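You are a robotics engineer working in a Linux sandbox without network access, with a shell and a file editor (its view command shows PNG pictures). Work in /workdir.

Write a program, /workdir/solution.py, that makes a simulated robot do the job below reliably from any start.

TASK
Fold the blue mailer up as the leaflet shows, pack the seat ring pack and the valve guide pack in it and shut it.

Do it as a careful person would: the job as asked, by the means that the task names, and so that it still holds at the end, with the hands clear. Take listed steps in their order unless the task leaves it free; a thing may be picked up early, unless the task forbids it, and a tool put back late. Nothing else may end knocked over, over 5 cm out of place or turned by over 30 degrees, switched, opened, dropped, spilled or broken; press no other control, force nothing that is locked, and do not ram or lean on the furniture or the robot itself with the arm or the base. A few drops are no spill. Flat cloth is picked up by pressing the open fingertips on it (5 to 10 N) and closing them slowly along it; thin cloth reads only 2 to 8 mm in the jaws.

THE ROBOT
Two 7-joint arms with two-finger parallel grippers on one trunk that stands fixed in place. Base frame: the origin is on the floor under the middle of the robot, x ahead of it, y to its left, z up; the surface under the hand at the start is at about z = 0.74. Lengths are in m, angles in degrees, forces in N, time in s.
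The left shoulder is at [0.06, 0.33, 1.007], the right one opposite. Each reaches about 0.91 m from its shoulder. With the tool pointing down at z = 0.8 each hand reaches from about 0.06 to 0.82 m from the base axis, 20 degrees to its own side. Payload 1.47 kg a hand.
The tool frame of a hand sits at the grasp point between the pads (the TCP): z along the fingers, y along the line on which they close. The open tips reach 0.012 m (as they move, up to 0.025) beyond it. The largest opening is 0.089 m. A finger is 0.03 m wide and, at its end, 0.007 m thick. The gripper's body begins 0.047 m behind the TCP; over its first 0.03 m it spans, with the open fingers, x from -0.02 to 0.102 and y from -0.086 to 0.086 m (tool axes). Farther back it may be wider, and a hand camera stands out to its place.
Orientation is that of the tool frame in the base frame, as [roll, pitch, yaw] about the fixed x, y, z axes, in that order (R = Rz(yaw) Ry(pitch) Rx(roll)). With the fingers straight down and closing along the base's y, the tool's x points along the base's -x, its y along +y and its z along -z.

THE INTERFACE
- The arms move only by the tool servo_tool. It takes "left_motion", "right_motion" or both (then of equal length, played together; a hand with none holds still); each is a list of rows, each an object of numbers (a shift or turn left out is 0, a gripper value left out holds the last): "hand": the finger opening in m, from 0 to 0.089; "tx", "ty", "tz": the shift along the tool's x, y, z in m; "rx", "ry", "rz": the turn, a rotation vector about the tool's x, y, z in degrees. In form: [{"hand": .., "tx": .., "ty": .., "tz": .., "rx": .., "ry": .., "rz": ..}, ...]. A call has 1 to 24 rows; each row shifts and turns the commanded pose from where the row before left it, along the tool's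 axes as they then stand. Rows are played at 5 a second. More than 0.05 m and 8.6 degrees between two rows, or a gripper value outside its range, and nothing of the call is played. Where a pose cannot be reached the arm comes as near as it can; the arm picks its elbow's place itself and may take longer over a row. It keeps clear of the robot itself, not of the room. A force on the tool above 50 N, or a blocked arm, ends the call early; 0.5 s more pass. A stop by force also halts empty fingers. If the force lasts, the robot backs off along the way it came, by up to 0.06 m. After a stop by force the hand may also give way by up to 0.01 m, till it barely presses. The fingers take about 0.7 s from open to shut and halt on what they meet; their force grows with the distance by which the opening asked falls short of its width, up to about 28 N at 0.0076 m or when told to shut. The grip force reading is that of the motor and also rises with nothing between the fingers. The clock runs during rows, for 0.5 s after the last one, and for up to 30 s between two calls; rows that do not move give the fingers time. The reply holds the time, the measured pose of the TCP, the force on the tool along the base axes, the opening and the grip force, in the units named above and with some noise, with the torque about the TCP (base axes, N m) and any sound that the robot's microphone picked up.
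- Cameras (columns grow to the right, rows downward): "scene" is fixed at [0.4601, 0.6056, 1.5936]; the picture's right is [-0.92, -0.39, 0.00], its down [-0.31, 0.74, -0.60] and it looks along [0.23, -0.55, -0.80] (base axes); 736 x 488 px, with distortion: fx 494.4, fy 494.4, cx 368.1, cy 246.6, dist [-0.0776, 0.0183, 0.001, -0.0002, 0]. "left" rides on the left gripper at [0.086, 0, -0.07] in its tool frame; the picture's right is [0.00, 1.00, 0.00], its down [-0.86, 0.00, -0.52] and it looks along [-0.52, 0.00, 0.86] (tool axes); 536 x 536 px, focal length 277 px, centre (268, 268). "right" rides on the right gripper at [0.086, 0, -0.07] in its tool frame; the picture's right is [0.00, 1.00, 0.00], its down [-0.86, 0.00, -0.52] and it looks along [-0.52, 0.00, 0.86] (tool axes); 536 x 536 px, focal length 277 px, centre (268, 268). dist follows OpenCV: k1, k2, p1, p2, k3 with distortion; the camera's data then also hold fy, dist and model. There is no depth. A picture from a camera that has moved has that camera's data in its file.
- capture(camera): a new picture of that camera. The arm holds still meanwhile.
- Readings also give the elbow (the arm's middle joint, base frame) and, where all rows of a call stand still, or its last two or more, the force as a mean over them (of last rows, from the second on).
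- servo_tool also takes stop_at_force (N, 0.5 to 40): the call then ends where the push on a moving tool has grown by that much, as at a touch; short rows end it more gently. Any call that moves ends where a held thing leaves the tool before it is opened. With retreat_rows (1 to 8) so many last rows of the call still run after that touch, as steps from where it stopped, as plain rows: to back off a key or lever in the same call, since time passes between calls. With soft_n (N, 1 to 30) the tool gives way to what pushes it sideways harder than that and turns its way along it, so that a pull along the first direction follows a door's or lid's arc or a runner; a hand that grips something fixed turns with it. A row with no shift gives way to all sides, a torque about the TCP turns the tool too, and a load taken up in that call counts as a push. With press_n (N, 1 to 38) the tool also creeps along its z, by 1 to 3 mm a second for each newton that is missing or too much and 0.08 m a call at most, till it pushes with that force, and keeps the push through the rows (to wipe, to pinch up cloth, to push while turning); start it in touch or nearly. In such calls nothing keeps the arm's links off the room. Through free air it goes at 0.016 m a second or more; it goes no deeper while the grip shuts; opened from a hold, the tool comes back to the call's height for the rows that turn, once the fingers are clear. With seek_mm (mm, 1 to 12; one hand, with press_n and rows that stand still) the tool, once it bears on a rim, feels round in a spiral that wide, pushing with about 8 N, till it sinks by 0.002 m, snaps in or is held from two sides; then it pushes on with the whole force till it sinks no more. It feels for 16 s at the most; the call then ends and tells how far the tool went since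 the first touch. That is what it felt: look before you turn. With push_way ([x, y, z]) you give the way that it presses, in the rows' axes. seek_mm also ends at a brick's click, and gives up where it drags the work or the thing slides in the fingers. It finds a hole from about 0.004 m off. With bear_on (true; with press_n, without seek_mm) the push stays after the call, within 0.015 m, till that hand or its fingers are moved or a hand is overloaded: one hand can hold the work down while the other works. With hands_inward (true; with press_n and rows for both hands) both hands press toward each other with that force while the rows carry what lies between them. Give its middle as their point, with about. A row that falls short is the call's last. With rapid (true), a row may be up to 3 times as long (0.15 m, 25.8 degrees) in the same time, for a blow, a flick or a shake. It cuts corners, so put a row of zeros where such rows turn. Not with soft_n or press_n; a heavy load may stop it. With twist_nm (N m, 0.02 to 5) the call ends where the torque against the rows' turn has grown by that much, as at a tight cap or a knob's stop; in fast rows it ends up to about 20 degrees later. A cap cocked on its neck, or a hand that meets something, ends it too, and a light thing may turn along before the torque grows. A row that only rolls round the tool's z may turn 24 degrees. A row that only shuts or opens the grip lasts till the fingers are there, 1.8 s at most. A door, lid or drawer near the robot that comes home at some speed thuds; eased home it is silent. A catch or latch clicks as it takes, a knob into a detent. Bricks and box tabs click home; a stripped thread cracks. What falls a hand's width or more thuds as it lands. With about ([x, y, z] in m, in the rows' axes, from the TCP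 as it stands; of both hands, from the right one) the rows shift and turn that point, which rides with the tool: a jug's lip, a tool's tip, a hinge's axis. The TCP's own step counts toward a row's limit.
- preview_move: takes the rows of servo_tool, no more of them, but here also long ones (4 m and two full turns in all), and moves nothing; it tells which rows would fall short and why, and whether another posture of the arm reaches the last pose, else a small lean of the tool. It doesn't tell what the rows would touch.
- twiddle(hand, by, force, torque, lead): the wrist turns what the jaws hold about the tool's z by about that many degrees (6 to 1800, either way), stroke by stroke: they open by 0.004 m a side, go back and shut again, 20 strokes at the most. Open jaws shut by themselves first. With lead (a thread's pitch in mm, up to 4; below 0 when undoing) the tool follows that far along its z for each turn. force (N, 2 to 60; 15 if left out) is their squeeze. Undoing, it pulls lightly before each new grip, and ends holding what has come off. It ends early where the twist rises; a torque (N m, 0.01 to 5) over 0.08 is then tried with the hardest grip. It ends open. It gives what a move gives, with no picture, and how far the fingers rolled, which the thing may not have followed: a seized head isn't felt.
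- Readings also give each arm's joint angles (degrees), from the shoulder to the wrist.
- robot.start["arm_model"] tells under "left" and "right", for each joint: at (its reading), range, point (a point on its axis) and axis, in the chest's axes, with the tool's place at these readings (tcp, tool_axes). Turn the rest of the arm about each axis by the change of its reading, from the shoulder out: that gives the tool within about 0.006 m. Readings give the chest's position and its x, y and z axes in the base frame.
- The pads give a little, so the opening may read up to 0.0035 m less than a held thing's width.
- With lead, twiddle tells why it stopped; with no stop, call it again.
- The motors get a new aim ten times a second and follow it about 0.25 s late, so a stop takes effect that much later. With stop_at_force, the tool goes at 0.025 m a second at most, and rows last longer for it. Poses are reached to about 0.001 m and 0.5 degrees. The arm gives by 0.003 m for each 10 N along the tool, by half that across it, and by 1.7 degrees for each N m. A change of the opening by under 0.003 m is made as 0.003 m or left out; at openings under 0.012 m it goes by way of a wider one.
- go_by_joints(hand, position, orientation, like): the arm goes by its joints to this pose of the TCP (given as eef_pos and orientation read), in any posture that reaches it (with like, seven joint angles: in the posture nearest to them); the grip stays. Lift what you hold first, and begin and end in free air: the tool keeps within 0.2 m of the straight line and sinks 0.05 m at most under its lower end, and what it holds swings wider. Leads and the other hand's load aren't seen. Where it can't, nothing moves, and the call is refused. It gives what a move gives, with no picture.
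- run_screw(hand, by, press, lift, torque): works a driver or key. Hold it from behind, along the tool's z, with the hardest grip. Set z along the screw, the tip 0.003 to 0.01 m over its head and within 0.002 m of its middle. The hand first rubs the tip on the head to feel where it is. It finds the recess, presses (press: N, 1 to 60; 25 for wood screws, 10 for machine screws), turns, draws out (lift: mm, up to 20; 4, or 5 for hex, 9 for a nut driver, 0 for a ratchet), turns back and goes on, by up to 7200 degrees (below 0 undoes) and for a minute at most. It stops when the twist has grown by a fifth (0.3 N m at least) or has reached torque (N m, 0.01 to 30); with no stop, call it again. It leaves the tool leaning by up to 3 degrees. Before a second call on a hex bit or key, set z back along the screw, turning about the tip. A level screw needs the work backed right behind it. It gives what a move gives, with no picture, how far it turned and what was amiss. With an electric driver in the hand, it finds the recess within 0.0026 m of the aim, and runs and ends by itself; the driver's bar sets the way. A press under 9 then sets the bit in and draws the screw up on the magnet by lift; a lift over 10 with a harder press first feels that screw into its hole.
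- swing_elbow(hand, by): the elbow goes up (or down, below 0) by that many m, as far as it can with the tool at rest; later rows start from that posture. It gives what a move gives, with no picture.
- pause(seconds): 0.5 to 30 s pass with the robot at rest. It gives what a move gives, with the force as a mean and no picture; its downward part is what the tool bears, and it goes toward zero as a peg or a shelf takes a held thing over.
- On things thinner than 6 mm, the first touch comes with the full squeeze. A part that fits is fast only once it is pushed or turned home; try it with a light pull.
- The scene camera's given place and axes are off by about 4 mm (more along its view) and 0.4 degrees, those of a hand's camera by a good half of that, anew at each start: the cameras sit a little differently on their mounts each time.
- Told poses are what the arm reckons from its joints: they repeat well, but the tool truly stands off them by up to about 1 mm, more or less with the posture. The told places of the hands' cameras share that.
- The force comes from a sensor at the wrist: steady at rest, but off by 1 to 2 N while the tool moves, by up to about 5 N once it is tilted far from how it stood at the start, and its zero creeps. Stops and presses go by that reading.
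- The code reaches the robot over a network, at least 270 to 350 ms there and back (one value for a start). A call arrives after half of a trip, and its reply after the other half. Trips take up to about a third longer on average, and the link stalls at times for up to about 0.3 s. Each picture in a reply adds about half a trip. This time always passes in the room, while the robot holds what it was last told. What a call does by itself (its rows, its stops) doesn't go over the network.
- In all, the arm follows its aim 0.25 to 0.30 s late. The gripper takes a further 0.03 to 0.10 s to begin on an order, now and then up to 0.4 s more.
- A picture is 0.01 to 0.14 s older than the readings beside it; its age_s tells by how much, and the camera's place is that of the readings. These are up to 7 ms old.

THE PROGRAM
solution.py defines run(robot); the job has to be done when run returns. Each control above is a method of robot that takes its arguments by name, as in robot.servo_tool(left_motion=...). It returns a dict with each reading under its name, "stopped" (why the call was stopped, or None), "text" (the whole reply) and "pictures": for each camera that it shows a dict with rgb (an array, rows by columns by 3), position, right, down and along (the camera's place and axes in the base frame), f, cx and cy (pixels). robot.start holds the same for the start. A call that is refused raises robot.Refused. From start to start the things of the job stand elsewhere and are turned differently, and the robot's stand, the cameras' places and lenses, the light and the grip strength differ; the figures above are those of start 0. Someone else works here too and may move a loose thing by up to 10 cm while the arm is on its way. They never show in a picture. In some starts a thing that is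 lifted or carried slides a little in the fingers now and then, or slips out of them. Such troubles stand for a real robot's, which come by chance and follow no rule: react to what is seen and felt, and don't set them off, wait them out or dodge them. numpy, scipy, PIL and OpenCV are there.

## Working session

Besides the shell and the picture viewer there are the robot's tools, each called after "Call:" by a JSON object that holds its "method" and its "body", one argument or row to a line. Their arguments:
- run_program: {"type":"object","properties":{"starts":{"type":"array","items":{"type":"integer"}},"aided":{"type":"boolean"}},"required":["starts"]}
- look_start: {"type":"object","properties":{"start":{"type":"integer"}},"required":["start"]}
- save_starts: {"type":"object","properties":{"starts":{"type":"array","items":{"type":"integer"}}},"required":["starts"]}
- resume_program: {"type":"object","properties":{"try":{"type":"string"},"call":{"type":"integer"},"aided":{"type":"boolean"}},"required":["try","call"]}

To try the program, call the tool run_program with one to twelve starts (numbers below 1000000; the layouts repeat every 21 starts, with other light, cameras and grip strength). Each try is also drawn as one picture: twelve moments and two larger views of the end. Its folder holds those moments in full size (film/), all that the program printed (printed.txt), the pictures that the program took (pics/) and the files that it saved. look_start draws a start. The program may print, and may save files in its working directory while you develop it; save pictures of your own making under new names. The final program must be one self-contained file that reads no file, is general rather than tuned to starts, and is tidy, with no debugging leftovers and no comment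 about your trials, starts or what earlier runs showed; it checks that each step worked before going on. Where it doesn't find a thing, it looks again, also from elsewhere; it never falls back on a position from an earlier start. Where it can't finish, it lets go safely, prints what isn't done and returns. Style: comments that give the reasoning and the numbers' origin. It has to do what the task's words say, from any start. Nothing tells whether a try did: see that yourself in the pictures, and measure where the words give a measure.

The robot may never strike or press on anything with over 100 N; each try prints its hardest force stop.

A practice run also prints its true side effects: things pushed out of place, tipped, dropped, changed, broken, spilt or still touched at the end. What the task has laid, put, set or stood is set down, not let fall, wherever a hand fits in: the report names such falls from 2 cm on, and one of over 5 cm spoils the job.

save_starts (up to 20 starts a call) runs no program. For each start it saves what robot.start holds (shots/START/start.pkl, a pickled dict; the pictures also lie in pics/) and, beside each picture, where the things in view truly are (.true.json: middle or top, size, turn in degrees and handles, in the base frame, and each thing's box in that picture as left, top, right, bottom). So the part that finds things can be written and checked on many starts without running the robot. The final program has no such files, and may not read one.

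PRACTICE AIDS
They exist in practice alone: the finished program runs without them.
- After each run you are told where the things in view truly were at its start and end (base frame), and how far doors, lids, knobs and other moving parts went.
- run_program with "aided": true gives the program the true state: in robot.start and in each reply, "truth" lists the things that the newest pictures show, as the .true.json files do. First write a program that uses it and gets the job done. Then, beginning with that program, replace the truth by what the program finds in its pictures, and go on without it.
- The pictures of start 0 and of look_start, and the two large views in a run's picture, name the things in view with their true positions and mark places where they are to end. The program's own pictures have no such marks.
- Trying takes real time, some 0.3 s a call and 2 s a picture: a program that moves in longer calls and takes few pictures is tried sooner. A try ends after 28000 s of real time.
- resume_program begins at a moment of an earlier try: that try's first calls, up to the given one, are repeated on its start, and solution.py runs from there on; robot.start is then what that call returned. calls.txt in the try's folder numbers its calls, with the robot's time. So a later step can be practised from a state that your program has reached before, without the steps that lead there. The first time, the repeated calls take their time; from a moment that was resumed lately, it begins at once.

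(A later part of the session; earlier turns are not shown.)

Call:
{"method": "run_program", "body": {
  "starts": [112,113,114,115,116,117,118,119,120,121,128,130],
  "aided": false
}}

```text
start 112: the program ran to its end; ended at 976 s after 434 calls; force stops 0; side effects: none; picture: runs/052_start112/film.png
truly, at the start (base frame, m): blue mailer middle [0.541, 0.053, 0.741], turned -70.0 degrees; seat ring pack middle [0.558, 0.325, 0.748], turned -87.0 degrees; blue mailer inside top [0.545, 0.054, 0.743], turned -70.0 degrees; valve guide pack middle [0.49, -0.277, 0.748], turned 11.0 degrees; blue mailer left front ear middle [0.431, 0.122, 0.741], turned to -0.0 degrees (shut 90.0, open 0.0); blue mailer left inner wall middle [0.481, 0.219, 0.741], turned to 0.0 degrees (shut 90.0, open 0.0); blue mailer left wall top middle [0.492, 0.189, 0.741], turned to 0.0 degrees (shut 90.0, open 0.0); blue mailer right front ear middle [0.501, -0.071, 0.741], turned to -0.0 degrees (shut 90.0, open 0.0); blue mailer left outer wall middle [0.503, 0.158, 0.741], turned to -0.0 degrees (shut 90.0, open 0.0); blue mailer right wall top middle [0.59, -0.084, 0.741], turned to 0.0 degrees (shut 90.0, open 0.0); blue mailer right outer wall middle [0.579, -0.053, 0.741], turned to -0.0 degrees (shut 90.0, open 0.0); blue mailer front wall middle [0.465, 0.025, 0.741], turned to 0.0 degrees (shut 90.0, open 0.0); blue mailer right inner wall middle [0.601, -0.114, 0.741], turned to 0.0 degrees (shut 90.0, open 0.0); blue mailer left back ear middle [0.581, 0.177, 0.741], turned to 0.0 degrees (shut 90.0, open 0.0); blue mailer back wall middle [0.618, 0.08, 0.741], turned to -0.0 degrees (shut 90.0, open 0.0); blue mailer right back ear middle [0.651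, -0.017, 0.741], turned to 0.0 degrees (shut 90.0, open 0.0)
truly, at the end (base frame, m): blue mailer middle [0.553, 0.014, 0.741], turned -89.0 degrees; blue mailer left wall top middle [0.552, 0.094, 0.8], turned to 81.5 degrees (shut 90.0, open 0.0); blue mailer right wall top middle [0.554, -0.066, 0.8], turned to 86.8 degrees (shut 90.0, open 0.0); blue mailer left front ear middle [0.522, 0.094, 0.769], turned to 89.5 degrees (shut 90.0, open 0.0); blue mailer left outer wall middle [0.552, 0.097, 0.771], turned to 89.6 degrees (shut 90.0, open 0.0); blue mailer left lid wing middle [0.553, 0.086, 0.776], turned to 90.3 degrees (shut 90.0, open 0.0); blue mailer left inner wall middle [0.552, 0.09, 0.772], turned to 97.7 degrees (shut 90.0, open 0.0); blue mailer right front ear middle [0.524, -0.067, 0.769], turned to 89.4 degrees (shut 90.0, open 0.0); blue mailer right outer wall middle [0.554, -0.07, 0.771], turned to 89.5 degrees (shut 90.0, open 0.0); blue mailer right lid wing middle [0.555, -0.057, 0.776], turned to 91.6 degrees (shut 90.0, open 0.0); blue mailer right inner wall middle [0.554, -0.062, 0.771], turned to 92.5 degrees (shut 90.0, open 0.0); blue mailer lid middle [0.553, 0.014, 0.797], turned to 91.2 degrees (shut 90.0, open 0.0); blue mailer front wall middle [0.5, 0.013, 0.77], turned to 89.2 degrees (shut 90.0, open 0.0); blue mailer tuck flap middle [0.503, 0.013, 0.77], turned to 88.3 degrees (shut 90.0, open 0.0); blue mailer back wall middle [0.605, 0.015, 0.771], turned to 91.2 degrees (shut 90.0, open 0.0)
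truly, parts that move: blue mailer left front ear turns from 90 (shut) to 0 (open) degrees: -0 at the start, -0.2 to 154.9 on the way, 89.5 at the end; blue mailer left inner wall turns from 90 (shut) to 0 (open) degrees: 0 at the start, 0 to 109.6 on the way, 97.7 at the end; blue mailer left wall top turns from 90 (shut) to 0 (open) degrees: 0 at the start, 0 to 99.4 on the way, 81.5 at the end; blue mailer right front ear turns from 90 (shut) to 0 (open) degrees: -0 at the start, -0.2 to 154.4 on the way, 89.4 at the end; blue mailer left outer wall turns from 90 (shut) to 0 (open) degrees: -0 at the start, -0.1 to 90.5 on the way, 89.6 at the end; blue mailer right wall top turns from 90 (shut) to 0 (open) degrees: 0 at the start, 0 to 98.8 on the way, 86.8 at the end; blue mailer right outer wall turns from 90 (shut) to 0 (open) degrees: -0 at the start, -0 to 90.5 on the way, 89.5 at the end; blue mailer front wall turns from 90 (shut) to 0 (open) degrees: 0 at the start, 0 to 134.2 on the way, 89.2 at the end

start 113: the program ran to its end; ended at 984 s after 449 calls; force stops 0; side effects: none; picture: runs/052_start113/film.png
truly, at the start (base frame, m): blue mailer middle [0.534, -0.029, 0.741], turned 19.0 degrees; seat ring pack middle [0.522, 0.375, 0.748], turned -79.0 degrees; blue mailer inside top [0.533, -0.025, 0.743], turned 19.0 degrees; valve guide pack middle [0.515, -0.26, 0.748], turned -85.0 degrees; blue mailer tuck flap middle [0.456, 0.196, 0.741], turned to -0.0 degrees (shut 90.0, open 0.0); blue mailer lid middle [0.481, 0.124, 0.741], turned to -0.0 degrees (shut 90.0, open 0.0); blue mailer left lid wing middle [0.393, 0.094, 0.741], turned to 0.0 degrees (shut 90.0, open 0.0); blue mailer back wall middle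 [0.507, 0.049, 0.741], turned to -0.0 degrees (shut 90.0, open 0.0); blue mailer right lid wing middle [0.569, 0.155, 0.741], turned to 0.0 degrees (shut 90.0, open 0.0); blue mailer left back ear middle [0.411, 0.013, 0.741], turned to 0.0 degrees (shut 90.0, open 0.0); blue mailer left front ear middle [0.463, -0.138, 0.741], turned to -0.0 degrees (shut 90.0, open 0.0); blue mailer right back ear middle [0.605, 0.081, 0.741], turned to 0.0 degrees (shut 90.0, open 0.0); blue mailer left wall top middle [0.397, -0.076, 0.741], turned to 0.0 degrees (shut 90.0, open 0.0); blue mailer left inner wall middle [0.367, -0.086, 0.741], turned to 0.0 degrees (shut 90.0, open 0.0); blue mailer left outer wall middle [0.428, -0.065, 0.741], turned to -0.0 degrees (shut 90.0, open 0.0); blue mailer front wall middle [0.561, -0.105, 0.741], turned to 0.0 degrees (shut 90.0, open 0.0)
truly, at the end (base frame, m): blue mailer right wall top middle [0.557, -0.081, 0.8], turned to 81.5 degrees (shut 90.0, open 0.0); blue mailer left wall top middle [0.557, 0.079, 0.8], turned to 81.0 degrees (shut 90.0, open 0.0); blue mailer right outer wall middle [0.557, -0.085, 0.771], turned to 89.6 degrees (shut 90.0, open 0.0); blue mailer right lid wing middle [0.557, -0.073, 0.778], turned to 91.0 degrees (shut 90.0, open 0.0); blue mailer left outer wall middle [0.557, 0.082, 0.771], turned to 89.6 degrees (shut 90.0, open 0.0); blue mailer left lid wing middle [0.558, 0.071, 0.778], turned to 88.9 degrees (shut 90.0, open 0.0); blue mailer right inner wall middle [0.557, -0.077, 0.772], turned to 97.7 degrees (shut 90.0, open 0.0); blue mailer left inner wall middle [0.557, 0.075, 0.772], turned to 98.2 degrees (shut 90.0, open 0.0); blue mailer lid middle [0.558, -0.001, 0.799], turned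 to 89.8 degrees (shut 90.0, open 0.0); blue mailer tuck flap middle [0.507, -0.001, 0.772], turned to 89.8 degrees (shut 90.0, open 0.0); blue mailer front wall middle [0.504, -0.001, 0.77], turned to 89.2 degrees (shut 90.0, open 0.0); blue mailer back wall middle [0.609, -0.001, 0.771], turned to 91.2 degrees (shut 90.0, open 0.0)
truly, parts that move: blue mailer tuck flap turns from 90 (shut) to 0 (open) degrees: -0 at the start, -1.1 to 114.6 on the way, 89.8 at the end; blue mailer lid turns from 90 (shut) to 0 (open) degrees: -0 at the start, -0.9 to 89.8 on the way, 89.8 at the end; blue mailer left lid wing turns from 90 (shut) to 0 (open) degrees: 0 at the start, 0 to 148.3 on the way, 88.9 at the end; blue mailer back wall turns from 90 (shut) to 0 (open) degrees: -0 at the start, -0 to 145.3 on the way, 91.2 at the end; blue mailer right lid wing turns from 90 (shut) to 0 (open) degrees: 0 at the start, 0 to 153.1 on the way, 91 at the end; blue mailer left back ear turns from 90 (shut) to 0 (open) degrees: 0 at the start, -20.9 to 146 on the way, 89.5 at the end; blue mailer left front ear turns from 90 (shut) to 0 (open) degrees: -0 at the start, -0 to 154.8 on the way, 89.5 at the end; blue mailer right back ear turns from 90 (shut) to 0 (open) degrees: 0 at the start, -20.9 to 147.9 on the way, 89.5 at the end

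start 114: the program ran to its end; ended at 962 s after 423 calls; force stops 0; side effects: none; picture: runs/052_start114/film.png
truly, at the start (base frame, m): blue mailer middle [0.552, 0.039, 0.741], turned -71.0 degrees; seat ring pack middle [0.67, 0.307, 0.748], turned -76.0 degrees; blue mailer inside top [0.556, 0.04, 0.743], turned -71.0 degrees; valve guide pack middle [0.594, -0.258, 0.748], turned 38.0 degrees; blue mailer left inner wall middle [0.493, 0.205, 0.741], turned to 0.0 degrees (shut 90.0, open 0.0); blue mailer left wall top middle [0.504, 0.175, 0.741], turned to 0.0 degrees (shut 90.0, open 0.0); blue mailer left outer wall middle [0.515, 0.145, 0.741], turned to -0.0 degrees (shut 90.0, open 0.0); blue mailer left front ear middle [0.442, 0.109, 0.741], turned to -0.0 degrees (shut 90.0, open 0.0); blue mailer left back ear middle [0.593, 0.162, 0.741], turned to 0.0 degrees (shut 90.0, open 0.0); blue mailer right front ear middle [0.511, -0.085, 0.741], turned to -0.0 degrees (shut 90.0, open 0.0); blue mailer left lid wing middle [0.674, 0.18, 0.741], turned to 0.0 degrees (shut 90.0, open 0.0); blue mailer front wall middle [0.475, 0.012, 0.741], turned to 0.0 degrees (shut 90.0, open 0.0); blue mailer back wall middle [0.629, 0.066, 0.741], turned to -0.0 degrees (shut 90.0, open 0.0); blue mailer right wall top middle [0.6, -0.098, 0.741], turned to 0.0 degrees (shut 90.0, open 0.0); blue mailer right outer wall middle [0.589, -0.067, 0.741], turned to -0.0 degrees (shut 90.0, open 0.0); blue mailer right inner wall middle [0.611, -0.128, 0.741], turned to 0.0 degrees (shut 90.0, open 0.0)
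truly, at the end (base frame, m): blue mailer middle [0.554, 0.0, 0.741], turned -89.0 degrees; blue mailer left wall top middle [0.553, 0.08, 0.8], turned to 81.9 degrees (shut 90.0, open 0.0); blue mailer right wall top middle [0.555, -0.08, 0.8], turned to 86.3 degrees (shut 90.0, open 0.0); blue mailer left front ear middle [0.523, 0.08, 0.769], turned to 89.5 degrees (shut 90.0, open 0.0); blue mailer left outer wall middle [0.553, 0.084, 0.771], turned to 89.6 degrees (shut 90.0, open 0.0); blue mailer right outer wall middle [0.555, -0.083, 0.771], turned to 89.5 degrees (shut 90.0, open 0.0); blue mailer left lid wing middle [0.554, 0.072, 0.776], turned to 89.9 degrees (shut 90.0, open 0.0); blue mailer left inner wall middle [0.553, 0.077, 0.772], turned to 97.3 degrees (shut 90.0, open 0.0); blue mailer right lid wing middle [0.556, -0.072, 0.776], turned to 88.9 degrees (shut 90.0, open 0.0); blue mailer right inner wall middle [0.555, -0.076, 0.771], turned to 93.0 degrees (shut 90.0, open 0.0); blue mailer lid middle [0.554, 0.0, 0.798], turned to 90.9 degrees (shut 90.0, open 0.0); blue mailer front wall middle [0.501, -0.001, 0.77], turned to 89.2 degrees (shut 90.0, open 0.0); blue mailer tuck flap middle [0.504, -0.001, 0.77], turned to 88.7 degrees (shut 90.0, open 0.0); blue mailer back wall middle [0.606, 0.001, 0.771], turned to 91.2 degrees (shut 90.0, open 0.0)
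truly, parts that move: blue mailer left inner wall turns from 90 (shut) to 0 (open) degrees: 0 at the start, 0 to 107 on the way, 97.3 at the end; blue mailer left wall top turns from 90 (shut) to 0 (open) degrees: 0 at the start, 0 to 98.4 on the way, 81.9 at the end; blue mailer left outer wall turns from 90 (shut) to 0 (open) degrees: -0 at the start, -0.1 to 90.5 on the way, 89.6 at the end; blue mailer left front ear turns from 90 (shut) to 0 (open) degrees: -0 at the start, -0.7 to 154.7 on the way, 89.5 at the end; blue mailer left back ear turns from 90 (shut) to 0 (open) degrees: 0 at the start, -21.3 to 144.9 on the way, 89.5 at the end; blue mailer right front ear turns from 90 (shut) to 0 (open) degrees: -0 at the start, -0.7 to 153.4 on the way, 89.4 at the end; blue mailer left lid wing turns from 90 (shut) to 0 (open) degrees: 0 at the start, 0 to 151.5 on the way, 89.9 at the end; blue mailer front wall turns from 90 (shut) to 0 (open) degrees: 0 at the start, 0 to 134.6 on the way, 89.2 at the end

start 115: the program ran to its end; ended at 964 s after 422 calls; force stops 0; side effects: none; picture: runs/052_start115/film.png
truly, at the start (base frame, m): blue mailer middle [0.536, -0.079, 0.742], turned -83.0 degrees; seat ring pack middle [0.518, 0.28, 0.748], turned -133.0 degrees; blue mailer inside top [0.54, -0.079, 0.743], turned -83.0 degrees; valve guide pack middle [0.516, -0.324, 0.748], turned -141.0 degrees; blue mailer left front ear middle [0.444, 0.014, 0.742], turned to -0.0 degrees (shut 90.0, open 0.0); blue mailer right front ear middle [0.468, -0.191, 0.742], turned to -0.0 degrees (shut 90.0, open 0.0); blue mailer left inner wall middle [0.515, 0.096, 0.742], turned to 0.0 degrees (shut 90.0, open 0.0); blue mailer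 left wall top middle [0.519, 0.065, 0.742], turned to 0.0 degrees (shut 90.0, open 0.0); blue mailer left outer wall middle [0.522, 0.033, 0.742], turned to -0.0 degrees (shut 90.0, open 0.0); blue mailer right inner wall middle [0.557, -0.255, 0.742], turned to 0.0 degrees (shut 90.0, open 0.0); blue mailer right wall top middle [0.553, -0.223, 0.742], turned to 0.0 degrees (shut 90.0, open 0.0); blue mailer right outer wall middle [0.549, -0.191, 0.742], turned to -0.0 degrees (shut 90.0, open 0.0); blue mailer front wall middle [0.455, -0.089, 0.742], turned to 0.0 degrees (shut 90.0, open 0.0); blue mailer left back ear middle [0.603, 0.032, 0.742], turned to 0.0 degrees (shut 90.0, open 0.0); blue mailer right back ear middle [0.627, -0.172, 0.742], turned to -0.0 degrees (shut 90.0, open 0.0)
truly, at the end (base frame, m): blue mailer middle [0.56, 0.001, 0.741], turned -89.0 degrees; blue mailer left wall top middle [0.559, 0.081, 0.8], turned to 81.9 degrees (shut 90.0, open 0.0); blue mailer right wall top middle [0.561, -0.079, 0.8], turned to 81.0 degrees (shut 90.0, open 0.0); blue mailer left front ear middle [0.529, 0.081, 0.769], turned to 89.5 degrees (shut 90.0, open 0.0); blue mailer left outer wall middle [0.559, 0.085, 0.771], turned to 89.6 degrees (shut 90.0, open 0.0); blue mailer left lid wing middle [0.56, 0.074, 0.777], turned to 88.9 degrees (shut 90.0, open 0.0); blue mailer left inner wall middle [0.559, 0.078, 0.772], turned to 97.4 degrees (shut 90.0, open 0.0); blue mailer right outer wall middle [0.561, -0.082, 0.771], turned to 89.6 degrees (shut 90.0, open 0.0); blue mailer right lid wing middle [0.562, -0.071, 0.777], turned to 88.9 degrees (shut 90.0, open 0.0); blue mailer right inner wall middle [0.561, -0.075, 0.772], turned to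 98.2 degrees (shut 90.0, open 0.0); blue mailer lid middle [0.561, 0.001, 0.798], turned to 90.2 degrees (shut 90.0, open 0.0); blue mailer tuck flap middle [0.51, 0.001, 0.772], turned to 89.4 degrees (shut 90.0, open 0.0); blue mailer front wall middle [0.507, 0.001, 0.77], turned to 89.2 degrees (shut 90.0, open 0.0); blue mailer back wall middle [0.612, 0.002, 0.771], turned to 91.2 degrees (shut 90.0, open 0.0)
truly, parts that move: blue mailer left front ear turns from 90 (shut) to 0 (open) degrees: -0 at the start, -0 to 156.6 on the way, 89.5 at the end; blue mailer right front ear turns from 90 (shut) to 0 (open) degrees: -0 at the start, -0.1 to 153.3 on the way, 89.5 at the end; blue mailer left inner wall turns from 90 (shut) to 0 (open) degrees: 0 at the start, 0 to 103.7 on the way, 97.4 at the end; blue mailer left wall top turns from 90 (shut) to 0 (open) degrees: 0 at the start, 0 to 98.2 on the way, 81.9 at the end; blue mailer left outer wall turns from 90 (shut) to 0 (open) degrees: -0 at the start, -0 to 90.5 on the way, 89.6 at the end; blue mailer right inner wall turns from 90 (shut) to 0 (open) degrees: 0 at the start, 0 to 105.4 on the way, 98.2 at the end; blue mailer right wall top turns from 90 (shut) to 0 (open) degrees: 0 at the start, 0 to 98.7 on the way, 81 at the end; blue mailer right outer wall turns from 90 (shut) to 0 (open) degrees: -0 at the start, -0.1 to 90.4 on the way, 89.6 at the end

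start 116: the program ran to its end; ended at 959 s after 422 calls; force stops 0; side effects: none; picture: runs/052_start116/film.png
truly, at the start (base frame, m): blue mailer middle [0.557, -0.12, 0.741], turned -60.0 degrees; seat ring pack middle [0.6, 0.276, 0.748], turned 117.0 degrees; blue mailer inside top [0.561, -0.118, 0.743], turned -60.0 degrees; valve guide pack middle [0.608, -0.404, 0.748], turned 81.0 degrees; blue mailer left inner wall middle [0.47, 0.033, 0.741], turned to 0.0 degrees (shut 90.0, open 0.0); blue mailer front wall middle [0.487, -0.161, 0.741], turned to 0.0 degrees (shut 90.0, open 0.0); blue mailer left wall top middle [0.486, 0.005, 0.741], turned to 0.0 degrees (shut 90.0, open 0.0); blue mailer right front ear middle [0.539, -0.249, 0.741], turned to -0.0 degrees (shut 90.0, open 0.0); blue mailer left outer wall middle [0.502, -0.023, 0.741], turned to -0.0 degrees (shut 90.0, open 0.0); blue mailer left front ear middle [0.437, -0.071, 0.741], turned to -0.0 degrees (shut 90.0, open 0.0); blue mailer left back ear middle [0.576, 0.009, 0.741], turned to 0.0 degrees (shut 90.0, open 0.0); blue mailer right outer wall middle [0.613, -0.218, 0.741], turned to -0.0 degrees (shut 90.0, open 0.0); blue mailer left lid wing middle [0.652, 0.041, 0.741], turned to 0.0 degrees (shut 90.0, open 0.0); blue mailer right wall top middle [0.629, -0.246, 0.741], turned to 0.0 degrees (shut 90.0, open 0.0); blue mailer right inner wall middle [0.645, -0.274, 0.741], turned to 0.0 degrees (shut 90.0, open 0.0); blue mailer back wall middle [0.628, -0.08, 0.741], turned to -0.0 degrees (shut 90.0, open 0.0)
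truly, at the end (base frame, m): blue mailer right wall top middle [0.554, -0.084, 0.8], turned to 81.2 degrees (shut 90.0, open 0.0); blue mailer left wall top middle [0.558, 0.077, 0.8], turned to 81.8 degrees (shut 90.0, open 0.0); blue mailer right outer wall middle [0.554, -0.087, 0.771], turned to 89.6 degrees (shut 90.0, open 0.0); blue mailer right lid wing middle [0.554, -0.075, 0.777], turned to 92.0 degrees (shut 90.0, open 0.0); blue mailer right inner wall middle [0.554, -0.08, 0.772], turned to 98.0 degrees (shut 90.0, open 0.0); blue mailer left outer wall middle [0.558, 0.08, 0.771], turned to 89.6 degrees (shut 90.0, open 0.0); blue mailer left lid wing middle [0.558, 0.069, 0.777], turned to 88.9 degrees (shut 90.0, open 0.0); blue mailer left inner wall middle [0.558, 0.073, 0.772], turned to 97.4 degrees (shut 90.0, open 0.0); blue mailer lid middle [0.556, -0.004, 0.798], turned to 90.3 degrees (shut 90.0, open 0.0); blue mailer tuck flap middle [0.506, -0.002, 0.771], turned to 89.3 degrees (shut 90.0, open 0.0); blue mailer front wall middle [0.503, -0.002, 0.77], turned to 89.2 degrees (shut 90.0, open 0.0); blue mailer back wall middle [0.608, -0.005, 0.771], turned to 91.2 degrees (shut 90.0, open 0.0)
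truly, parts that move: blue mailer left inner wall turns from 90 (shut) to 0 (open) degrees: 0 at the start, 0 to 109.9 on the way, 97.4 at the end; blue mailer front wall turns from 90 (shut) to 0 (open) degrees: 0 at the start, 0 to 131.4 on the way, 89.2 at the end; blue mailer left wall top turns from 90 (shut) to 0 (open) degrees: 0 at the start, 0 to 97.9 on the way, 81.8 at the end; blue mailer right front ear turns from 90 (shut) to 0 (open) degrees: -0 at the start, -0 to 154.4 on the way, 89.5 at the end; blue mailer left outer wall turns from 90 (shut) to 0 (open) degrees: -0 at the start, -0 to 90.5 on the way, 89.6 at the end; blue mailer left front ear turns from 90 (shut) to 0 (open) degrees: -0 at the start, -0 to 157.8 on the way, 89.5 at the end; blue mailer left back ear turns from 90 (shut) to 0 (open) degrees: 0 at the start, -26.6 to 148.4 on the way, 89.5 at the end; blue mailer right outer wall turns from 90 (shut) to 0 (open) degrees: -0 at the start, -0.1 to 90.4 on the way, 89.6 at the end

start 117: the program ran to its end; ended at 1035 s after 471 calls; force stops 0; side effects: none; picture: runs/052_start117/film.png
truly, at the start (base frame, m): blue mailer middle [0.498, -0.029, 0.741], turned -70.0 degrees; seat ring pack middle [0.545, 0.272, 0.748], turned 92.0 degrees; blue mailer inside top [0.502, -0.028, 0.743], turned -70.0 degrees; valve guide pack middle [0.592, -0.339, 0.748], turned 136.0 degrees; blue mailer left inner wall middle [0.439, 0.137, 0.741], turned to 0.0 degrees (shut 90.0, open 0.0); blue mailer left wall top middle [0.449, 0.107, 0.741], turned to 0.0 degrees (shut 90.0, open 0.0); blue mailer left outer wall middle [0.46, 0.077, 0.741], turned to -0.0 degrees (shut 90.0, open 0.0); blue mailer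 left back ear middle [0.539, 0.095, 0.741], turned to 0.0 degrees (shut 90.0, open 0.0); blue mailer left front ear middle [0.388, 0.041, 0.741], turned to -0.0 degrees (shut 90.0, open 0.0); blue mailer left lid wing middle [0.619, 0.113, 0.741], turned to 0.0 degrees (shut 90.0, open 0.0); blue mailer back wall middle [0.575, -0.002, 0.741], turned to -0.0 degrees (shut 90.0, open 0.0); blue mailer front wall middle [0.422, -0.057, 0.741], turned to 0.0 degrees (shut 90.0, open 0.0); blue mailer lid middle [0.65, 0.025, 0.741], turned to -0.0 degrees (shut 90.0, open 0.0); blue mailer tuck flap middle [0.722, 0.051, 0.741], turned to -0.0 degrees (shut 90.0, open 0.0); blue mailer right back ear middle [0.608, -0.099, 0.741], turned to 0.0 degrees (shut 90.0, open 0.0); blue mailer right outer wall middle [0.536, -0.135, 0.741], turned to -0.0 degrees (shut 90.0, open 0.0)
truly, at the end (base frame, m): blue mailer middle [0.55, 0.001, 0.741], turned -86.0 degrees; blue mailer left wall top middle [0.545, 0.081, 0.8], turned to 81.4 degrees (shut 90.0, open 0.0); blue mailer right wall top middle [0.555, -0.079, 0.8], turned to 82.5 degrees (shut 90.0, open 0.0); blue mailer left front ear middle [0.515, 0.079, 0.769], turned to 89.5 degrees (shut 90.0, open 0.0); blue mailer left outer wall middle [0.545, 0.084, 0.771], turned to 89.6 degrees (shut 90.0, open 0.0); blue mailer left lid wing middle [0.546, 0.073, 0.776], turned to 89.0 degrees (shut 90.0, open 0.0); blue mailer left inner wall middle [0.545, 0.077, 0.772], turned to 97.8 degrees (shut 90.0, open 0.0); blue mailer right outer wall middle [0.555, -0.083, 0.771], turned to 89.6 degrees (shut 90.0, open 0.0); blue mailer right lid wing middle [0.556, -0.07, 0.776], turned to 92.3 degrees (shut 90.0, open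 0.0); blue mailer right inner wall middle [0.555, -0.076, 0.772], turned to 96.7 degrees (shut 90.0, open 0.0); blue mailer lid middle [0.55, 0.001, 0.797], turned to 91.3 degrees (shut 90.0, open 0.0); blue mailer front wall middle [0.497, -0.003, 0.77], turned to 89.2 degrees (shut 90.0, open 0.0); blue mailer tuck flap middle [0.5, -0.003, 0.77], turned to 88.2 degrees (shut 90.0, open 0.0); blue mailer back wall middle [0.602, 0.004, 0.771], turned to 91.2 degrees (shut 90.0, open 0.0)
truly, parts that move: blue mailer left inner wall turns from 90 (shut) to 0 (open) degrees: 0 at the start, 0 to 109.5 on the way, 97.8 at the end; blue mailer left wall top turns from 90 (shut) to 0 (open) degrees: 0 at the start, 0 to 96.9 on the way, 81.4 at the end; blue mailer left outer wall turns from 90 (shut) to 0 (open) degrees: -0 at the start, -0.1 to 90.4 on the way, 89.6 at the end; blue mailer left back ear turns from 90 (shut) to 0 (open) degrees: 0 at the start, -25.1 to 147.3 on the way, 89.5 at the end; blue mailer left front ear turns from 90 (shut) to 0 (open) degrees: -0 at the start, -0 to 151.2 on the way, 89.5 at the end; blue mailer left lid wing turns from 90 (shut) to 0 (open) degrees: 0 at the start, 0 to 148 on the way, 89 at the end; blue mailer back wall turns from 90 (shut) to 0 (open) degrees: -0 at the start, -0 to 146.8 on the way, 91.2 at the end; blue mailer front wall turns from 90 (shut) to 0 (open) degrees: 0 at the start, 0 to 131.1 on the way, 89.2 at the end

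start 118: the program ran to its end; ended at 917 s after 416 calls; force stops 0; side effects: none; picture: runs/052_start118/film.png
truly, at the start (base frame, m): blue mailer middle [0.453, -0.072, 0.741], turned -106.0 degrees; seat ring pack middle [0.542, 0.298, 0.748], turned 38.0 degrees; blue mailer inside top [0.457, -0.073, 0.743], turned -106.0 degrees; valve guide pack middle [0.516, -0.335, 0.748], turned -24.0 degrees; blue mailer left inner wall middle [0.5, 0.098, 0.741], turned to 0.0 degrees (shut 90.0, open 0.0); blue mailer left wall top middle [0.492, 0.067, 0.741], turned to 0.0 degrees (shut 90.0, open 0.0); blue mailer left front ear middle [0.403, 0.048, 0.741], turned to -0.0 degrees (shut 90.0, open 0.0); blue mailer left outer wall middle [0.483, 0.036, 0.741], turned to -0.0 degrees (shut 90.0, open 0.0); blue mailer left back ear middle [0.558, 0.005, 0.741], turned to 0.0 degrees (shut 90.0, open 0.0); blue mailer right outer wall middle [0.422, -0.181, 0.741], turned to -0.0 degrees (shut 90.0, open 0.0); blue mailer right wall top middle [0.414, -0.212, 0.741], turned to 0.0 degrees (shut 90.0, open 0.0); blue mailer right inner wall middle [0.405, -0.242, 0.741], turned to 0.0 degrees (shut 90.0, open 0.0); blue mailer right back ear middle [0.502, -0.193, 0.741], turned to 0.0 degrees (shut 90.0, open 0.0); blue mailer right front ear middle [0.348, -0.15, 0.741], turned to -0.0 degrees (shut 90.0, open 0.0); blue mailer front wall middle [0.375, -0.05, 0.741], turned to 0.0 degrees (shut 90.0, open 0.0); blue mailer back wall middle [0.531, -0.094, 0.741], turned to -0.0 degrees (shut 90.0, open 0.0)
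truly, at the end (base frame, m): blue mailer left wall top middle [0.56, 0.08, 0.8], turned to 81.1 degrees (shut 90.0, open 0.0); blue mailer right wall top middle [0.56, -0.08, 0.8], turned to 81.3 degrees (shut 90.0, open 0.0); blue mailer left outer wall middle [0.56, 0.084, 0.771], turned to 89.6 degrees (shut 90.0, open 0.0); blue mailer right outer wall middle [0.56, -0.083, 0.771], turned to 89.6 degrees (shut 90.0, open 0.0); blue mailer left lid wing middle [0.56, 0.073, 0.777], turned to 89.0 degrees (shut 90.0, open 0.0); blue mailer right lid wing middle [0.561, -0.072, 0.777], turned to 89.1 degrees (shut 90.0, open 0.0); blue mailer left inner wall middle [0.56, 0.077, 0.772], turned to 98.1 degrees (shut 90.0, open 0.0); blue mailer right inner wall middle [0.56, -0.076, 0.772], turned to 97.9 degrees (shut 90.0, open 0.0); blue mailer lid middle [0.56, 0.0, 0.798], turned to 90.8 degrees (shut 90.0, open 0.0); blue mailer front wall middle [0.507, 0.0, 0.77], turned to 89.2 degrees (shut 90.0, open 0.0); blue mailer back wall middle [0.612, 0.0, 0.771], turned to 91.2 degrees (shut 90.0, open 0.0)
truly, parts that move: blue mailer left inner wall turns from 90 (shut) to 0 (open) degrees: 0 at the start, 0 to 103.8 on the way, 98.1 at the end; blue mailer left wall top turns from 90 (shut) to 0 (open) degrees: 0 at the start, 0 to 99.2 on the way, 81.1 at the end; blue mailer left front ear turns from 90 (shut) to 0 (open) degrees: -0 at the start, -0.1 to 155.2 on the way, 89.5 at the end; blue mailer left outer wall turns from 90 (shut) to 0 (open) degrees: -0 at the start, -0.1 to 90.5 on the way, 89.6 at the end; blue mailer left back ear turns from 90 (shut) to 0 (open) degrees: 0 at the start, -25.1 to 144.1 on the way, 89.5 at the end; blue mailer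 right outer wall turns from 90 (shut) to 0 (open) degrees: -0 at the start, -0 to 90.5 on the way, 89.6 at the end; blue mailer right wall top turns from 90 (shut) to 0 (open) degrees: 0 at the start, 0 to 98.7 on the way, 81.3 at the end; blue mailer right inner wall turns from 90 (shut) to 0 (open) degrees: 0 at the start, 0 to 109.2 on the way, 97.9 at the end

start 119: the program ran to its end; ended at 1088 s after 487 calls; force stops 0; side effects: none; picture: runs/052_start119/film.png
truly, at the start (base frame, m): blue mailer middle [0.44, 0.065, 0.741], turned -59.0 degrees; seat ring pack middle [0.495, 0.361, 0.748], turned 54.0 degrees; blue mailer inside top [0.444, 0.067, 0.743], turned -59.0 degrees; valve guide pack middle [0.526, -0.215, 0.748], turned 1.0 degrees; blue mailer right front ear middle [0.426, -0.064, 0.741], turned to -0.0 degrees (shut 90.0, open 0.0); blue mailer right wall top middle [0.516, -0.058, 0.741], turned to 0.0 degrees (shut 90.0, open 0.0); blue mailer right inner wall middle [0.533, -0.085, 0.741], turned to 0.0 degrees (shut 90.0, open 0.0); blue mailer right outer wall middle [0.499, -0.031, 0.741], turned to -0.0 degrees (shut 90.0, open 0.0); blue mailer front wall middle [0.371, 0.023, 0.741], turned to 0.0 degrees (shut 90.0, open 0.0); blue mailer right back ear middle [0.562, 0.019, 0.741], turned to 0.0 degrees (shut 90.0, open 0.0); blue mailer left lid wing middle [0.53, 0.229, 0.741], turned to 0.0 degrees (shut 90.0, open 0.0); blue mailer left back ear middle [0.455, 0.195, 0.741], turned to 0.0 degrees (shut 90.0, open 0.0); blue mailer left inner wall middle [0.348, 0.216, 0.741], turned to 0.0 degrees (shut 90.0, open 0.0); blue mailer left wall top middle [0.365, 0.189, 0.741], turned to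 0.0 degrees (shut 90.0, open 0.0); blue mailer back wall middle [0.51, 0.108, 0.741], turned to -0.0 degrees (shut 90.0, open 0.0); blue mailer left outer wall middle [0.382, 0.161, 0.741], turned to -0.0 degrees (shut 90.0, open 0.0)
truly, at the end (base frame, m): blue mailer middle [0.554, 0.04, 0.741], turned -89.0 degrees; blue mailer left wall top middle [0.553, 0.121, 0.8], turned to 80.8 degrees (shut 90.0, open 0.0); blue mailer left front ear middle [0.523, 0.12, 0.769], turned to 89.5 degrees (shut 90.0, open 0.0); blue mailer left lid wing middle [0.553, 0.113, 0.777], turned to 88.9 degrees (shut 90.0, open 0.0); blue mailer left outer wall middle [0.552, 0.124, 0.771], turned to 89.6 degrees (shut 90.0, open 0.0); blue mailer left inner wall middle [0.553, 0.117, 0.772], turned to 98.4 degrees (shut 90.0, open 0.0); blue mailer right wall top middle [0.555, -0.04, 0.8], turned to 81.2 degrees (shut 90.0, open 0.0); blue mailer lid middle [0.554, 0.04, 0.798], turned to 90.3 degrees (shut 90.0, open 0.0); blue mailer tuck flap middle [0.504, 0.039, 0.771], turned to 89.3 degrees (shut 90.0, open 0.0); blue mailer front wall middle [0.501, 0.039, 0.77], turned to 89.2 degrees (shut 90.0, open 0.0); blue mailer right outer wall middle [0.556, -0.043, 0.771], turned to 89.6 degrees (shut 90.0, open 0.0); blue mailer right lid wing middle [0.556, -0.032, 0.777], turned to 89.4 degrees (shut 90.0, open 0.0); blue mailer right inner wall middle [0.555, -0.036, 0.772], turned to 98.0 degrees (shut 90.0, open 0.0); blue mailer back wall middle [0.606, 0.041, 0.771], turned to 91.2 degrees (shut 90.0, open 0.0)
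truly, parts that move: blue mailer right front ear turns from 90 (shut) to 0 (open) degrees: -0 at the start, -1.6 to 155.6 on the way, 89.5 at the end; blue mailer right wall top turns from 90 (shut) to 0 (open) degrees: 0 at the start, 0 to 99.3 on the way, 81.2 at the end; blue mailer right inner wall turns from 90 (shut) to 0 (open) degrees: 0 at the start, 0 to 109.2 on the way, 98 at the end; blue mailer right outer wall turns from 90 (shut) to 0 (open) degrees: -0 at the start, -0 to 90.5 on the way, 89.6 at the end; blue mailer front wall turns from 90 (shut) to 0 (open) degrees: 0 at the start, 0 to 135 on the way, 89.2 at the end; blue mailer right back ear turns from 90 (shut) to 0 (open) degrees: 0 at the start, -27.8 to 148.1 on the way, 89.5 at the end; blue mailer left lid wing turns from 90 (shut) to 0 (open) degrees: 0 at the start, 0 to 149.6 on the way, 88.9 at the end; blue mailer left back ear turns from 90 (shut) to 0 (open) degrees: 0 at the start, -27.8 to 144.6 on the way, 89.5 at the end

start 120: the program ran to its end; ended at 921 s after 422 calls; force stops 0; side effects: none; picture: runs/052_start120/film.png
truly, at the start (base frame, m): blue mailer middle [0.524, 0.014, 0.741], turned -80.0 degrees; seat ring pack middle [0.603, 0.374, 0.748], turned -40.0 degrees; blue mailer inside top [0.528, 0.015, 0.743], turned -80.0 degrees; valve guide pack middle [0.609, -0.277, 0.748], turned -108.0 degrees; blue mailer left inner wall middle [0.494, 0.188, 0.741], turned to 0.0 degrees (shut 90.0, open 0.0); blue mailer left wall top middle [0.499, 0.157, 0.741], turned to 0.0 degrees (shut 90.0, open 0.0); blue mailer left outer wall middle [0.505, 0.125, 0.741], turned to -0.0 degrees (shut 90.0, open 0.0); blue mailer left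 front ear middle [0.428, 0.102, 0.741], turned to -0.0 degrees (shut 90.0, open 0.0); blue mailer left back ear middle [0.585, 0.129, 0.741], turned to 0.0 degrees (shut 90.0, open 0.0); blue mailer right front ear middle [0.463, -0.101, 0.741], turned to -0.0 degrees (shut 90.0, open 0.0); blue mailer left lid wing middle [0.668, 0.134, 0.741], turned to 0.0 degrees (shut 90.0, open 0.0); blue mailer right inner wall middle [0.555, -0.16, 0.741], turned to 0.0 degrees (shut 90.0, open 0.0); blue mailer right wall top middle [0.549, -0.129, 0.741], turned to 0.0 degrees (shut 90.0, open 0.0); blue mailer right outer wall middle [0.544, -0.097, 0.741], turned to -0.0 degrees (shut 90.0, open 0.0); blue mailer front wall middle [0.444, 0.0, 0.741], turned to 0.0 degrees (shut 90.0, open 0.0); blue mailer back wall middle [0.605, 0.028, 0.741], turned to -0.0 degrees (shut 90.0, open 0.0)
truly, at the end (base frame, m): blue mailer right wall top middle [0.554, -0.082, 0.8], turned to 81.4 degrees (shut 90.0, open 0.0); blue mailer left wall top middle [0.557, 0.079, 0.8], turned to 81.0 degrees (shut 90.0, open 0.0); blue mailer right outer wall middle [0.554, -0.085, 0.771], turned to 89.6 degrees (shut 90.0, open 0.0); blue mailer right lid wing middle [0.555, -0.074, 0.776], turned to 89.0 degrees (shut 90.0, open 0.0); blue mailer left outer wall middle [0.557, 0.082, 0.771], turned to 89.6 degrees (shut 90.0, open 0.0); blue mailer right inner wall middle [0.555, -0.078, 0.772], turned to 97.8 degrees (shut 90.0, open 0.0); blue mailer left lid wing middle [0.558, 0.071, 0.776], turned to 89.0 degrees (shut 90.0, open 0.0); blue mailer left inner wall middle [0.557, 0.075, 0.772], turned to 98.2 degrees (shut 90.0, open 0.0); blue mailer lid middle [0.556, -0.001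, 0.797], turned to 91.3 degrees (shut 90.0, open 0.0); blue mailer front wall middle [0.503, -0.001, 0.77], turned to 89.2 degrees (shut 90.0, open 0.0); blue mailer back wall middle [0.607, -0.002, 0.771], turned to 91.2 degrees (shut 90.0, open 0.0)
truly, parts that move: blue mailer left inner wall turns from 90 (shut) to 0 (open) degrees: 0 at the start, 0 to 104.9 on the way, 98.2 at the end; blue mailer left wall top turns from 90 (shut) to 0 (open) degrees: 0 at the start, 0 to 98.7 on the way, 81 at the end; blue mailer left outer wall turns from 90 (shut) to 0 (open) degrees: -0 at the start, -0.1 to 90.5 on the way, 89.6 at the end; blue mailer left front ear turns from 90 (shut) to 0 (open) degrees: -0 at the start, -0 to 154.7 on the way, 89.5 at the end; blue mailer left back ear turns from 90 (shut) to 0 (open) degrees: 0 at the start, -23.5 to 144.3 on the way, 89.5 at the end; blue mailer right front ear turns from 90 (shut) to 0 (open) degrees: -0 at the start, -0 to 150 on the way, 89.5 at the end; blue mailer left lid wing turns from 90 (shut) to 0 (open) degrees: 0 at the start, 0 to 145.5 on the way, 89 at the end; blue mailer right inner wall turns from 90 (shut) to 0 (open) degrees: 0 at the start, 0 to 110.1 on the way, 97.8 at the end

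start 121: the program ran to its end; ended at 967 s after 434 calls; force stops 0; side effects: none; picture: runs/052_start121/film.png
truly, at the start (base frame, m): blue mailer middle [0.577, -0.025, 0.741], turned -123.0 degrees; seat ring pack middle [0.616, 0.241, 0.748], turned -98.0 degrees; blue mailer inside top [0.58, -0.027, 0.743], turned -123.0 degrees; valve guide pack middle [0.64, -0.357, 0.748], turned -151.0 degrees; blue mailer front wall middle [0.509, 0.019, 0.741], turned to 0.0 degrees (shut 90.0, open 0.0); blue mailer left front ear middle [0.566, 0.105, 0.741], turned to -0.0 degrees (shut 90.0, open 0.0); blue mailer right inner wall middle [0.48, -0.173, 0.741], turned to 0.0 degrees (shut 90.0, open 0.0); blue mailer right wall top middle [0.497, -0.146, 0.741], turned to 0.0 degrees (shut 90.0, open 0.0); blue mailer right outer wall middle [0.515, -0.119, 0.741], turned to -0.0 degrees (shut 90.0, open 0.0); blue mailer right front ear middle [0.453, -0.067, 0.741], turned to -0.0 degrees (shut 90.0, open 0.0); blue mailer left outer wall middle [0.639, 0.069, 0.741], turned to -0.0 degrees (shut 90.0, open 0.0); blue mailer left wall top middle [0.656, 0.096, 0.741], turned to 0.0 degrees (shut 90.0, open 0.0); blue mailer right back ear middle [0.587, -0.155, 0.741], turned to 0.0 degrees (shut 90.0, open 0.0); blue mailer left inner wall middle [0.674, 0.122, 0.741], turned to 0.0 degrees (shut 90.0, open 0.0); blue mailer left back ear middle [0.7, 0.017, 0.741], turned to 0.0 degrees (shut 90.0, open 0.0); blue mailer back wall middle [0.645, -0.07, 0.741], turned to -0.0 degrees (shut 90.0, open 0.0)
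truly, at the end (base frame, m): blue mailer right wall top middle [0.557, -0.097, 0.8], turned to 80.9 degrees (shut 90.0, open 0.0); blue mailer left wall top middle [0.555, 0.064, 0.8], turned to 81.4 degrees (shut 90.0, open 0.0); blue mailer right lid wing middle [0.556, -0.087, 0.778], turned to 92.8 degrees (shut 90.0, open 0.0); blue mailer right outer wall middle [0.557, -0.1, 0.771], turned to 89.6 degrees (shut 90.0, open 0.0); blue mailer right inner wall middle [0.557, -0.093, 0.772], turned to 98.3 degrees (shut 90.0, open 0.0); blue mailer left outer wall middle [0.555, 0.067, 0.771], turned to 89.6 degrees (shut 90.0, open 0.0); blue mailer left lid wing middle [0.555, 0.055, 0.778], turned to 91.2 degrees (shut 90.0, open 0.0); blue mailer left inner wall middle [0.555, 0.06, 0.772], turned to 97.8 degrees (shut 90.0, open 0.0); blue mailer lid middle [0.556, -0.016, 0.799], turned to 88.9 degrees (shut 90.0, open 0.0); blue mailer tuck flap middle [0.506, -0.017, 0.774], turned to 90.7 degrees (shut 90.0, open 0.0); blue mailer front wall middle [0.503, -0.017, 0.77], turned to 89.2 degrees (shut 90.0, open 0.0); blue mailer back wall middle [0.608, -0.016, 0.771], turned to 91.2 degrees (shut 90.0, open 0.0)
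truly, parts that move: blue mailer front wall turns from 90 (shut) to 0 (open) degrees: 0 at the start, 0 to 131.1 on the way, 89.2 at the end; blue mailer left front ear turns from 90 (shut) to 0 (open) degrees: -0 at the start, -0 to 156.9 on the way, 89.5 at the end; blue mailer right inner wall turns from 90 (shut) to 0 (open) degrees: 0 at the start, 0 to 104.8 on the way, 98.3 at the end; blue mailer right wall top turns from 90 (shut) to 0 (open) degrees: 0 at the start, 0 to 99 on the way, 80.9 at the end; blue mailer right outer wall turns from 90 (shut) to 0 (open) degrees: -0 at the start, -0.1 to 90.4 on the way, 89.6 at the end; blue mailer right front ear turns from 90 (shut) to 0 (open) degrees: -0 at the start, -0 to 153.2 on the way, 89.5 at the end; blue mailer left outer wall turns from 90 (shut) to 0 (open) degrees: -0 at the start, -0 to 90.5 on the way, 89.6 at the end; blue mailer left wall top turns from 90 (shut) to 0 (open) degrees: 0 at the start, 0 to 98.5 on the way, 81.4 at the end

start 128: the program ran to its end; ended at 993 s after 428 calls; force stops 0; side effects: none; picture: runs/052_start128/film.png
truly, at the start (base frame, m): blue mailer middle [0.537, -0.014, 0.741], turned -121.0 degrees; seat ring pack middle [0.609, 0.274, 0.748], turned -83.0 degrees; blue mailer inside top [0.54, -0.016, 0.743], turned -121.0 degrees; valve guide pack middle [0.591, -0.291, 0.748], turned -166.0 degrees; blue mailer left front ear middle [0.521, 0.115, 0.741], turned to -0.0 degrees (shut 90.0, open 0.0); blue mailer front wall middle [0.467, 0.028, 0.741], turned to 0.0 degrees (shut 90.0, open 0.0); blue mailer right inner wall middle [0.446, -0.165, 0.741], turned to 0.0 degrees (shut 90.0, open 0.0); blue mailer right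 wall top middle [0.462, -0.138, 0.741], turned to 0.0 degrees (shut 90.0, open 0.0); blue mailer left outer wall middle [0.595, 0.082, 0.741], turned to -0.0 degrees (shut 90.0, open 0.0); blue mailer left wall top middle [0.612, 0.11, 0.741], turned to 0.0 degrees (shut 90.0, open 0.0); blue mailer left inner wall middle [0.628, 0.137, 0.741], turned to 0.0 degrees (shut 90.0, open 0.0); blue mailer right outer wall middle [0.479, -0.11, 0.741], turned to -0.0 degrees (shut 90.0, open 0.0); blue mailer right front ear middle [0.415, -0.061, 0.741], turned to -0.0 degrees (shut 90.0, open 0.0); blue mailer right back ear middle [0.553, -0.143, 0.741], turned to 0.0 degrees (shut 90.0, open 0.0); blue mailer right lid wing middle [0.628, -0.177, 0.741], turned to 0.0 degrees (shut 90.0, open 0.0); blue mailer left back ear middle [0.659, 0.033, 0.741], turned to 0.0 degrees (shut 90.0, open 0.0)
truly, at the end (base frame, m): blue mailer middle [0.554, 0.003, 0.741], turned -89.0 degrees; blue mailer left wall top middle [0.552, 0.084, 0.8], turned to 81.6 degrees (shut 90.0, open 0.0); blue mailer right wall top middle [0.556, -0.077, 0.8], turned to 81.1 degrees (shut 90.0, open 0.0); blue mailer left front ear middle [0.522, 0.083, 0.769], turned to 89.5 degrees (shut 90.0, open 0.0); blue mailer left outer wall middle [0.552, 0.087, 0.771], turned to 89.6 degrees (shut 90.0, open 0.0); blue mailer left lid wing middle [0.553, 0.075, 0.777], turned to 91.5 degrees (shut 90.0, open 0.0); blue mailer left inner wall middle [0.552, 0.08, 0.772], turned to 97.6 degrees (shut 90.0, open 0.0); blue mailer right outer wall middle [0.556, -0.08, 0.771], turned to 89.6 degrees (shut 90.0, open 0.0); blue mailer right lid wing middle [0.556, -0.069, 0.777], turned to 88.9 degrees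 (shut 90.0, open 0.0); blue mailer right inner wall middle [0.556, -0.073, 0.772], turned to 98.1 degrees (shut 90.0, open 0.0); blue mailer lid middle [0.554, 0.003, 0.798], turned to 90.7 degrees (shut 90.0, open 0.0); blue mailer tuck flap middle [0.504, 0.002, 0.771], turned to 88.8 degrees (shut 90.0, open 0.0); blue mailer front wall middle [0.501, 0.002, 0.77], turned to 89.2 degrees (shut 90.0, open 0.0); blue mailer back wall middle [0.606, 0.005, 0.771], turned to 91.2 degrees (shut 90.0, open 0.0)
truly, parts that move: blue mailer left front ear turns from 90 (shut) to 0 (open) degrees: -0 at the start, -0 to 152.4 on the way, 89.5 at the end; blue mailer front wall turns from 90 (shut) to 0 (open) degrees: 0 at the start, 0 to 133.2 on the way, 89.2 at the end; blue mailer right inner wall turns from 90 (shut) to 0 (open) degrees: 0 at the start, 0 to 107.3 on the way, 98.1 at the end; blue mailer right wall top turns from 90 (shut) to 0 (open) degrees: 0 at the start, 0 to 98.5 on the way, 81.1 at the end; blue mailer left outer wall turns from 90 (shut) to 0 (open) degrees: -0 at the start, -0 to 90.5 on the way, 89.6 at the end; blue mailer left wall top turns from 90 (shut) to 0 (open) degrees: 0 at the start, 0 to 96 on the way, 81.6 at the end; blue mailer left inner wall turns from 90 (shut) to 0 (open) degrees: 0 at the start, 0 to 109.3 on the way, 97.6 at the end; blue mailer right outer wall turns from 90 (shut) to 0 (open) degrees: -0 at the start, -0.1 to 90.5 on the way, 89.6 at the end

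start 130: the program ran to its end; ended at 956 s after 429 calls; force stops 0; side effects: none; picture: runs/052_start130/film.png
truly, at the start (base frame, m): blue mailer middle [0.573, 0.007, 0.741], turned -64.0 degrees; seat ring pack middle [0.566, 0.3, 0.748], turned 155.0 degrees; blue mailer inside top [0.577, 0.009, 0.743], turned -64.0 degrees; valve guide pack middle [0.576, -0.297, 0.748], turned -145.0 degrees; blue mailer left inner wall middle [0.494, 0.165, 0.741], turned to 0.0 degrees (shut 90.0, open 0.0); blue mailer left wall top middle [0.508, 0.137, 0.741], turned to 0.0 degrees (shut 90.0, open 0.0); blue mailer left front ear middle [0.455, 0.064, 0.741], turned to -0.0 degrees (shut 90.0, open 0.0); blue mailer left outer wall middle [0.523, 0.108, 0.741], turned to -0.0 degrees (shut 90.0, open 0.0); blue mailer left back ear middle [0.599, 0.135, 0.741], turned to 0.0 degrees (shut 90.0, open 0.0); blue mailer front wall middle [0.5, -0.029, 0.741], turned to 0.0 degrees (shut 90.0, open 0.0); blue mailer right front ear middle [0.547, -0.12, 0.741], turned to -0.0 degrees (shut 90.0, open 0.0); blue mailer back wall middle [0.646, 0.044, 0.741], turned to -0.0 degrees (shut 90.0, open 0.0); blue mailer left lid wing middle [0.676, 0.163, 0.741], turned to 0.0 degrees (shut 90.0, open 0.0); blue mailer right outer wall middle [0.623, -0.093, 0.741], turned to -0.0 degrees (shut 90.0, open 0.0); blue mailer right wall top middle [0.637, -0.122, 0.741], turned to 0.0 degrees (shut 90.0, open 0.0); blue mailer right inner wall middle [0.652, -0.151, 0.741], turned to 0.0 degrees (shut 90.0, open 0.0)
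truly, at the end (base frame, m): blue mailer middle [0.555, 0.0, 0.741], turned -89.0 degrees; blue mailer left wall top middle [0.553, 0.08, 0.8], turned to 81.1 degrees (shut 90.0, open 0.0); blue mailer right wall top middle [0.557, -0.08, 0.8], turned to 85.9 degrees (shut 90.0, open 0.0); blue mailer right front ear middle [0.527, -0.081, 0.769], turned to 89.4 degrees (shut 90.0, open 0.0); blue mailer left front ear middle [0.523, 0.079, 0.769], turned to 89.5 degrees (shut 90.0, open 0.0); blue mailer right outer wall middle [0.557, -0.084, 0.771], turned to 89.5 degrees (shut 90.0, open 0.0); blue mailer left outer wall middle [0.553, 0.083, 0.771], turned to 89.6 degrees (shut 90.0, open 0.0); blue mailer right lid wing middle [0.557, -0.072, 0.777], turned to 91.4 degrees (shut 90.0, open 0.0); blue mailer left lid wing middle [0.554, 0.071, 0.777], turned to 91.2 degrees (shut 90.0, open 0.0); blue mailer left inner wall middle [0.553, 0.076, 0.772], turned to 98.1 degrees (shut 90.0, open 0.0); blue mailer right inner wall middle [0.557, -0.077, 0.772], turned to 93.4 degrees (shut 90.0, open 0.0); blue mailer lid middle [0.555, 0.0, 0.798], turned to 90.4 degrees (shut 90.0, open 0.0); blue mailer tuck flap middle [0.505, -0.001, 0.771], turned to 89.1 degrees (shut 90.0, open 0.0); blue mailer front wall middle [0.502, -0.001, 0.77], turned to 89.2 degrees (shut 90.0, open 0.0); blue mailer back wall middle [0.607, 0.001, 0.771], turned to 91.2 degrees (shut 90.0, open 0.0)
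truly, parts that move: blue mailer left inner wall turns from 90 (shut) to 0 (open) degrees: 0 at the start, 0 to 104.8 on the way, 98.1 at the end; blue mailer left wall top turns from 90 (shut) to 0 (open) degrees: 0 at the start, 0 to 98.8 on the way, 81.1 at the end; blue mailer left front ear turns from 90 (shut) to 0 (open) degrees: -0 at the start, -0.1 to 154 on the way, 89.5 at the end; blue mailer left outer wall turns from 90 (shut) to 0 (open) degrees: -0 at the start, -0.1 to 90.4 on the way, 89.6 at the end; blue mailer left back ear turns from 90 (shut) to 0 (open) degrees: 0 at the start, -26.1 to 146.1 on the way, 89.5 at the end; blue mailer front wall turns from 90 (shut) to 0 (open) degrees: 0 at the start, 0 to 132 on the way, 89.2 at the end; blue mailer right front ear turns from 90 (shut) to 0 (open) degrees: -0 at the start, -0 to 153.8 on the way, 89.4 at the end; blue mailer back wall turns from 90 (shut) to 0 (open) degrees: -0 at the start, -0 to 147.1 on the way, 91.2 at the end
```

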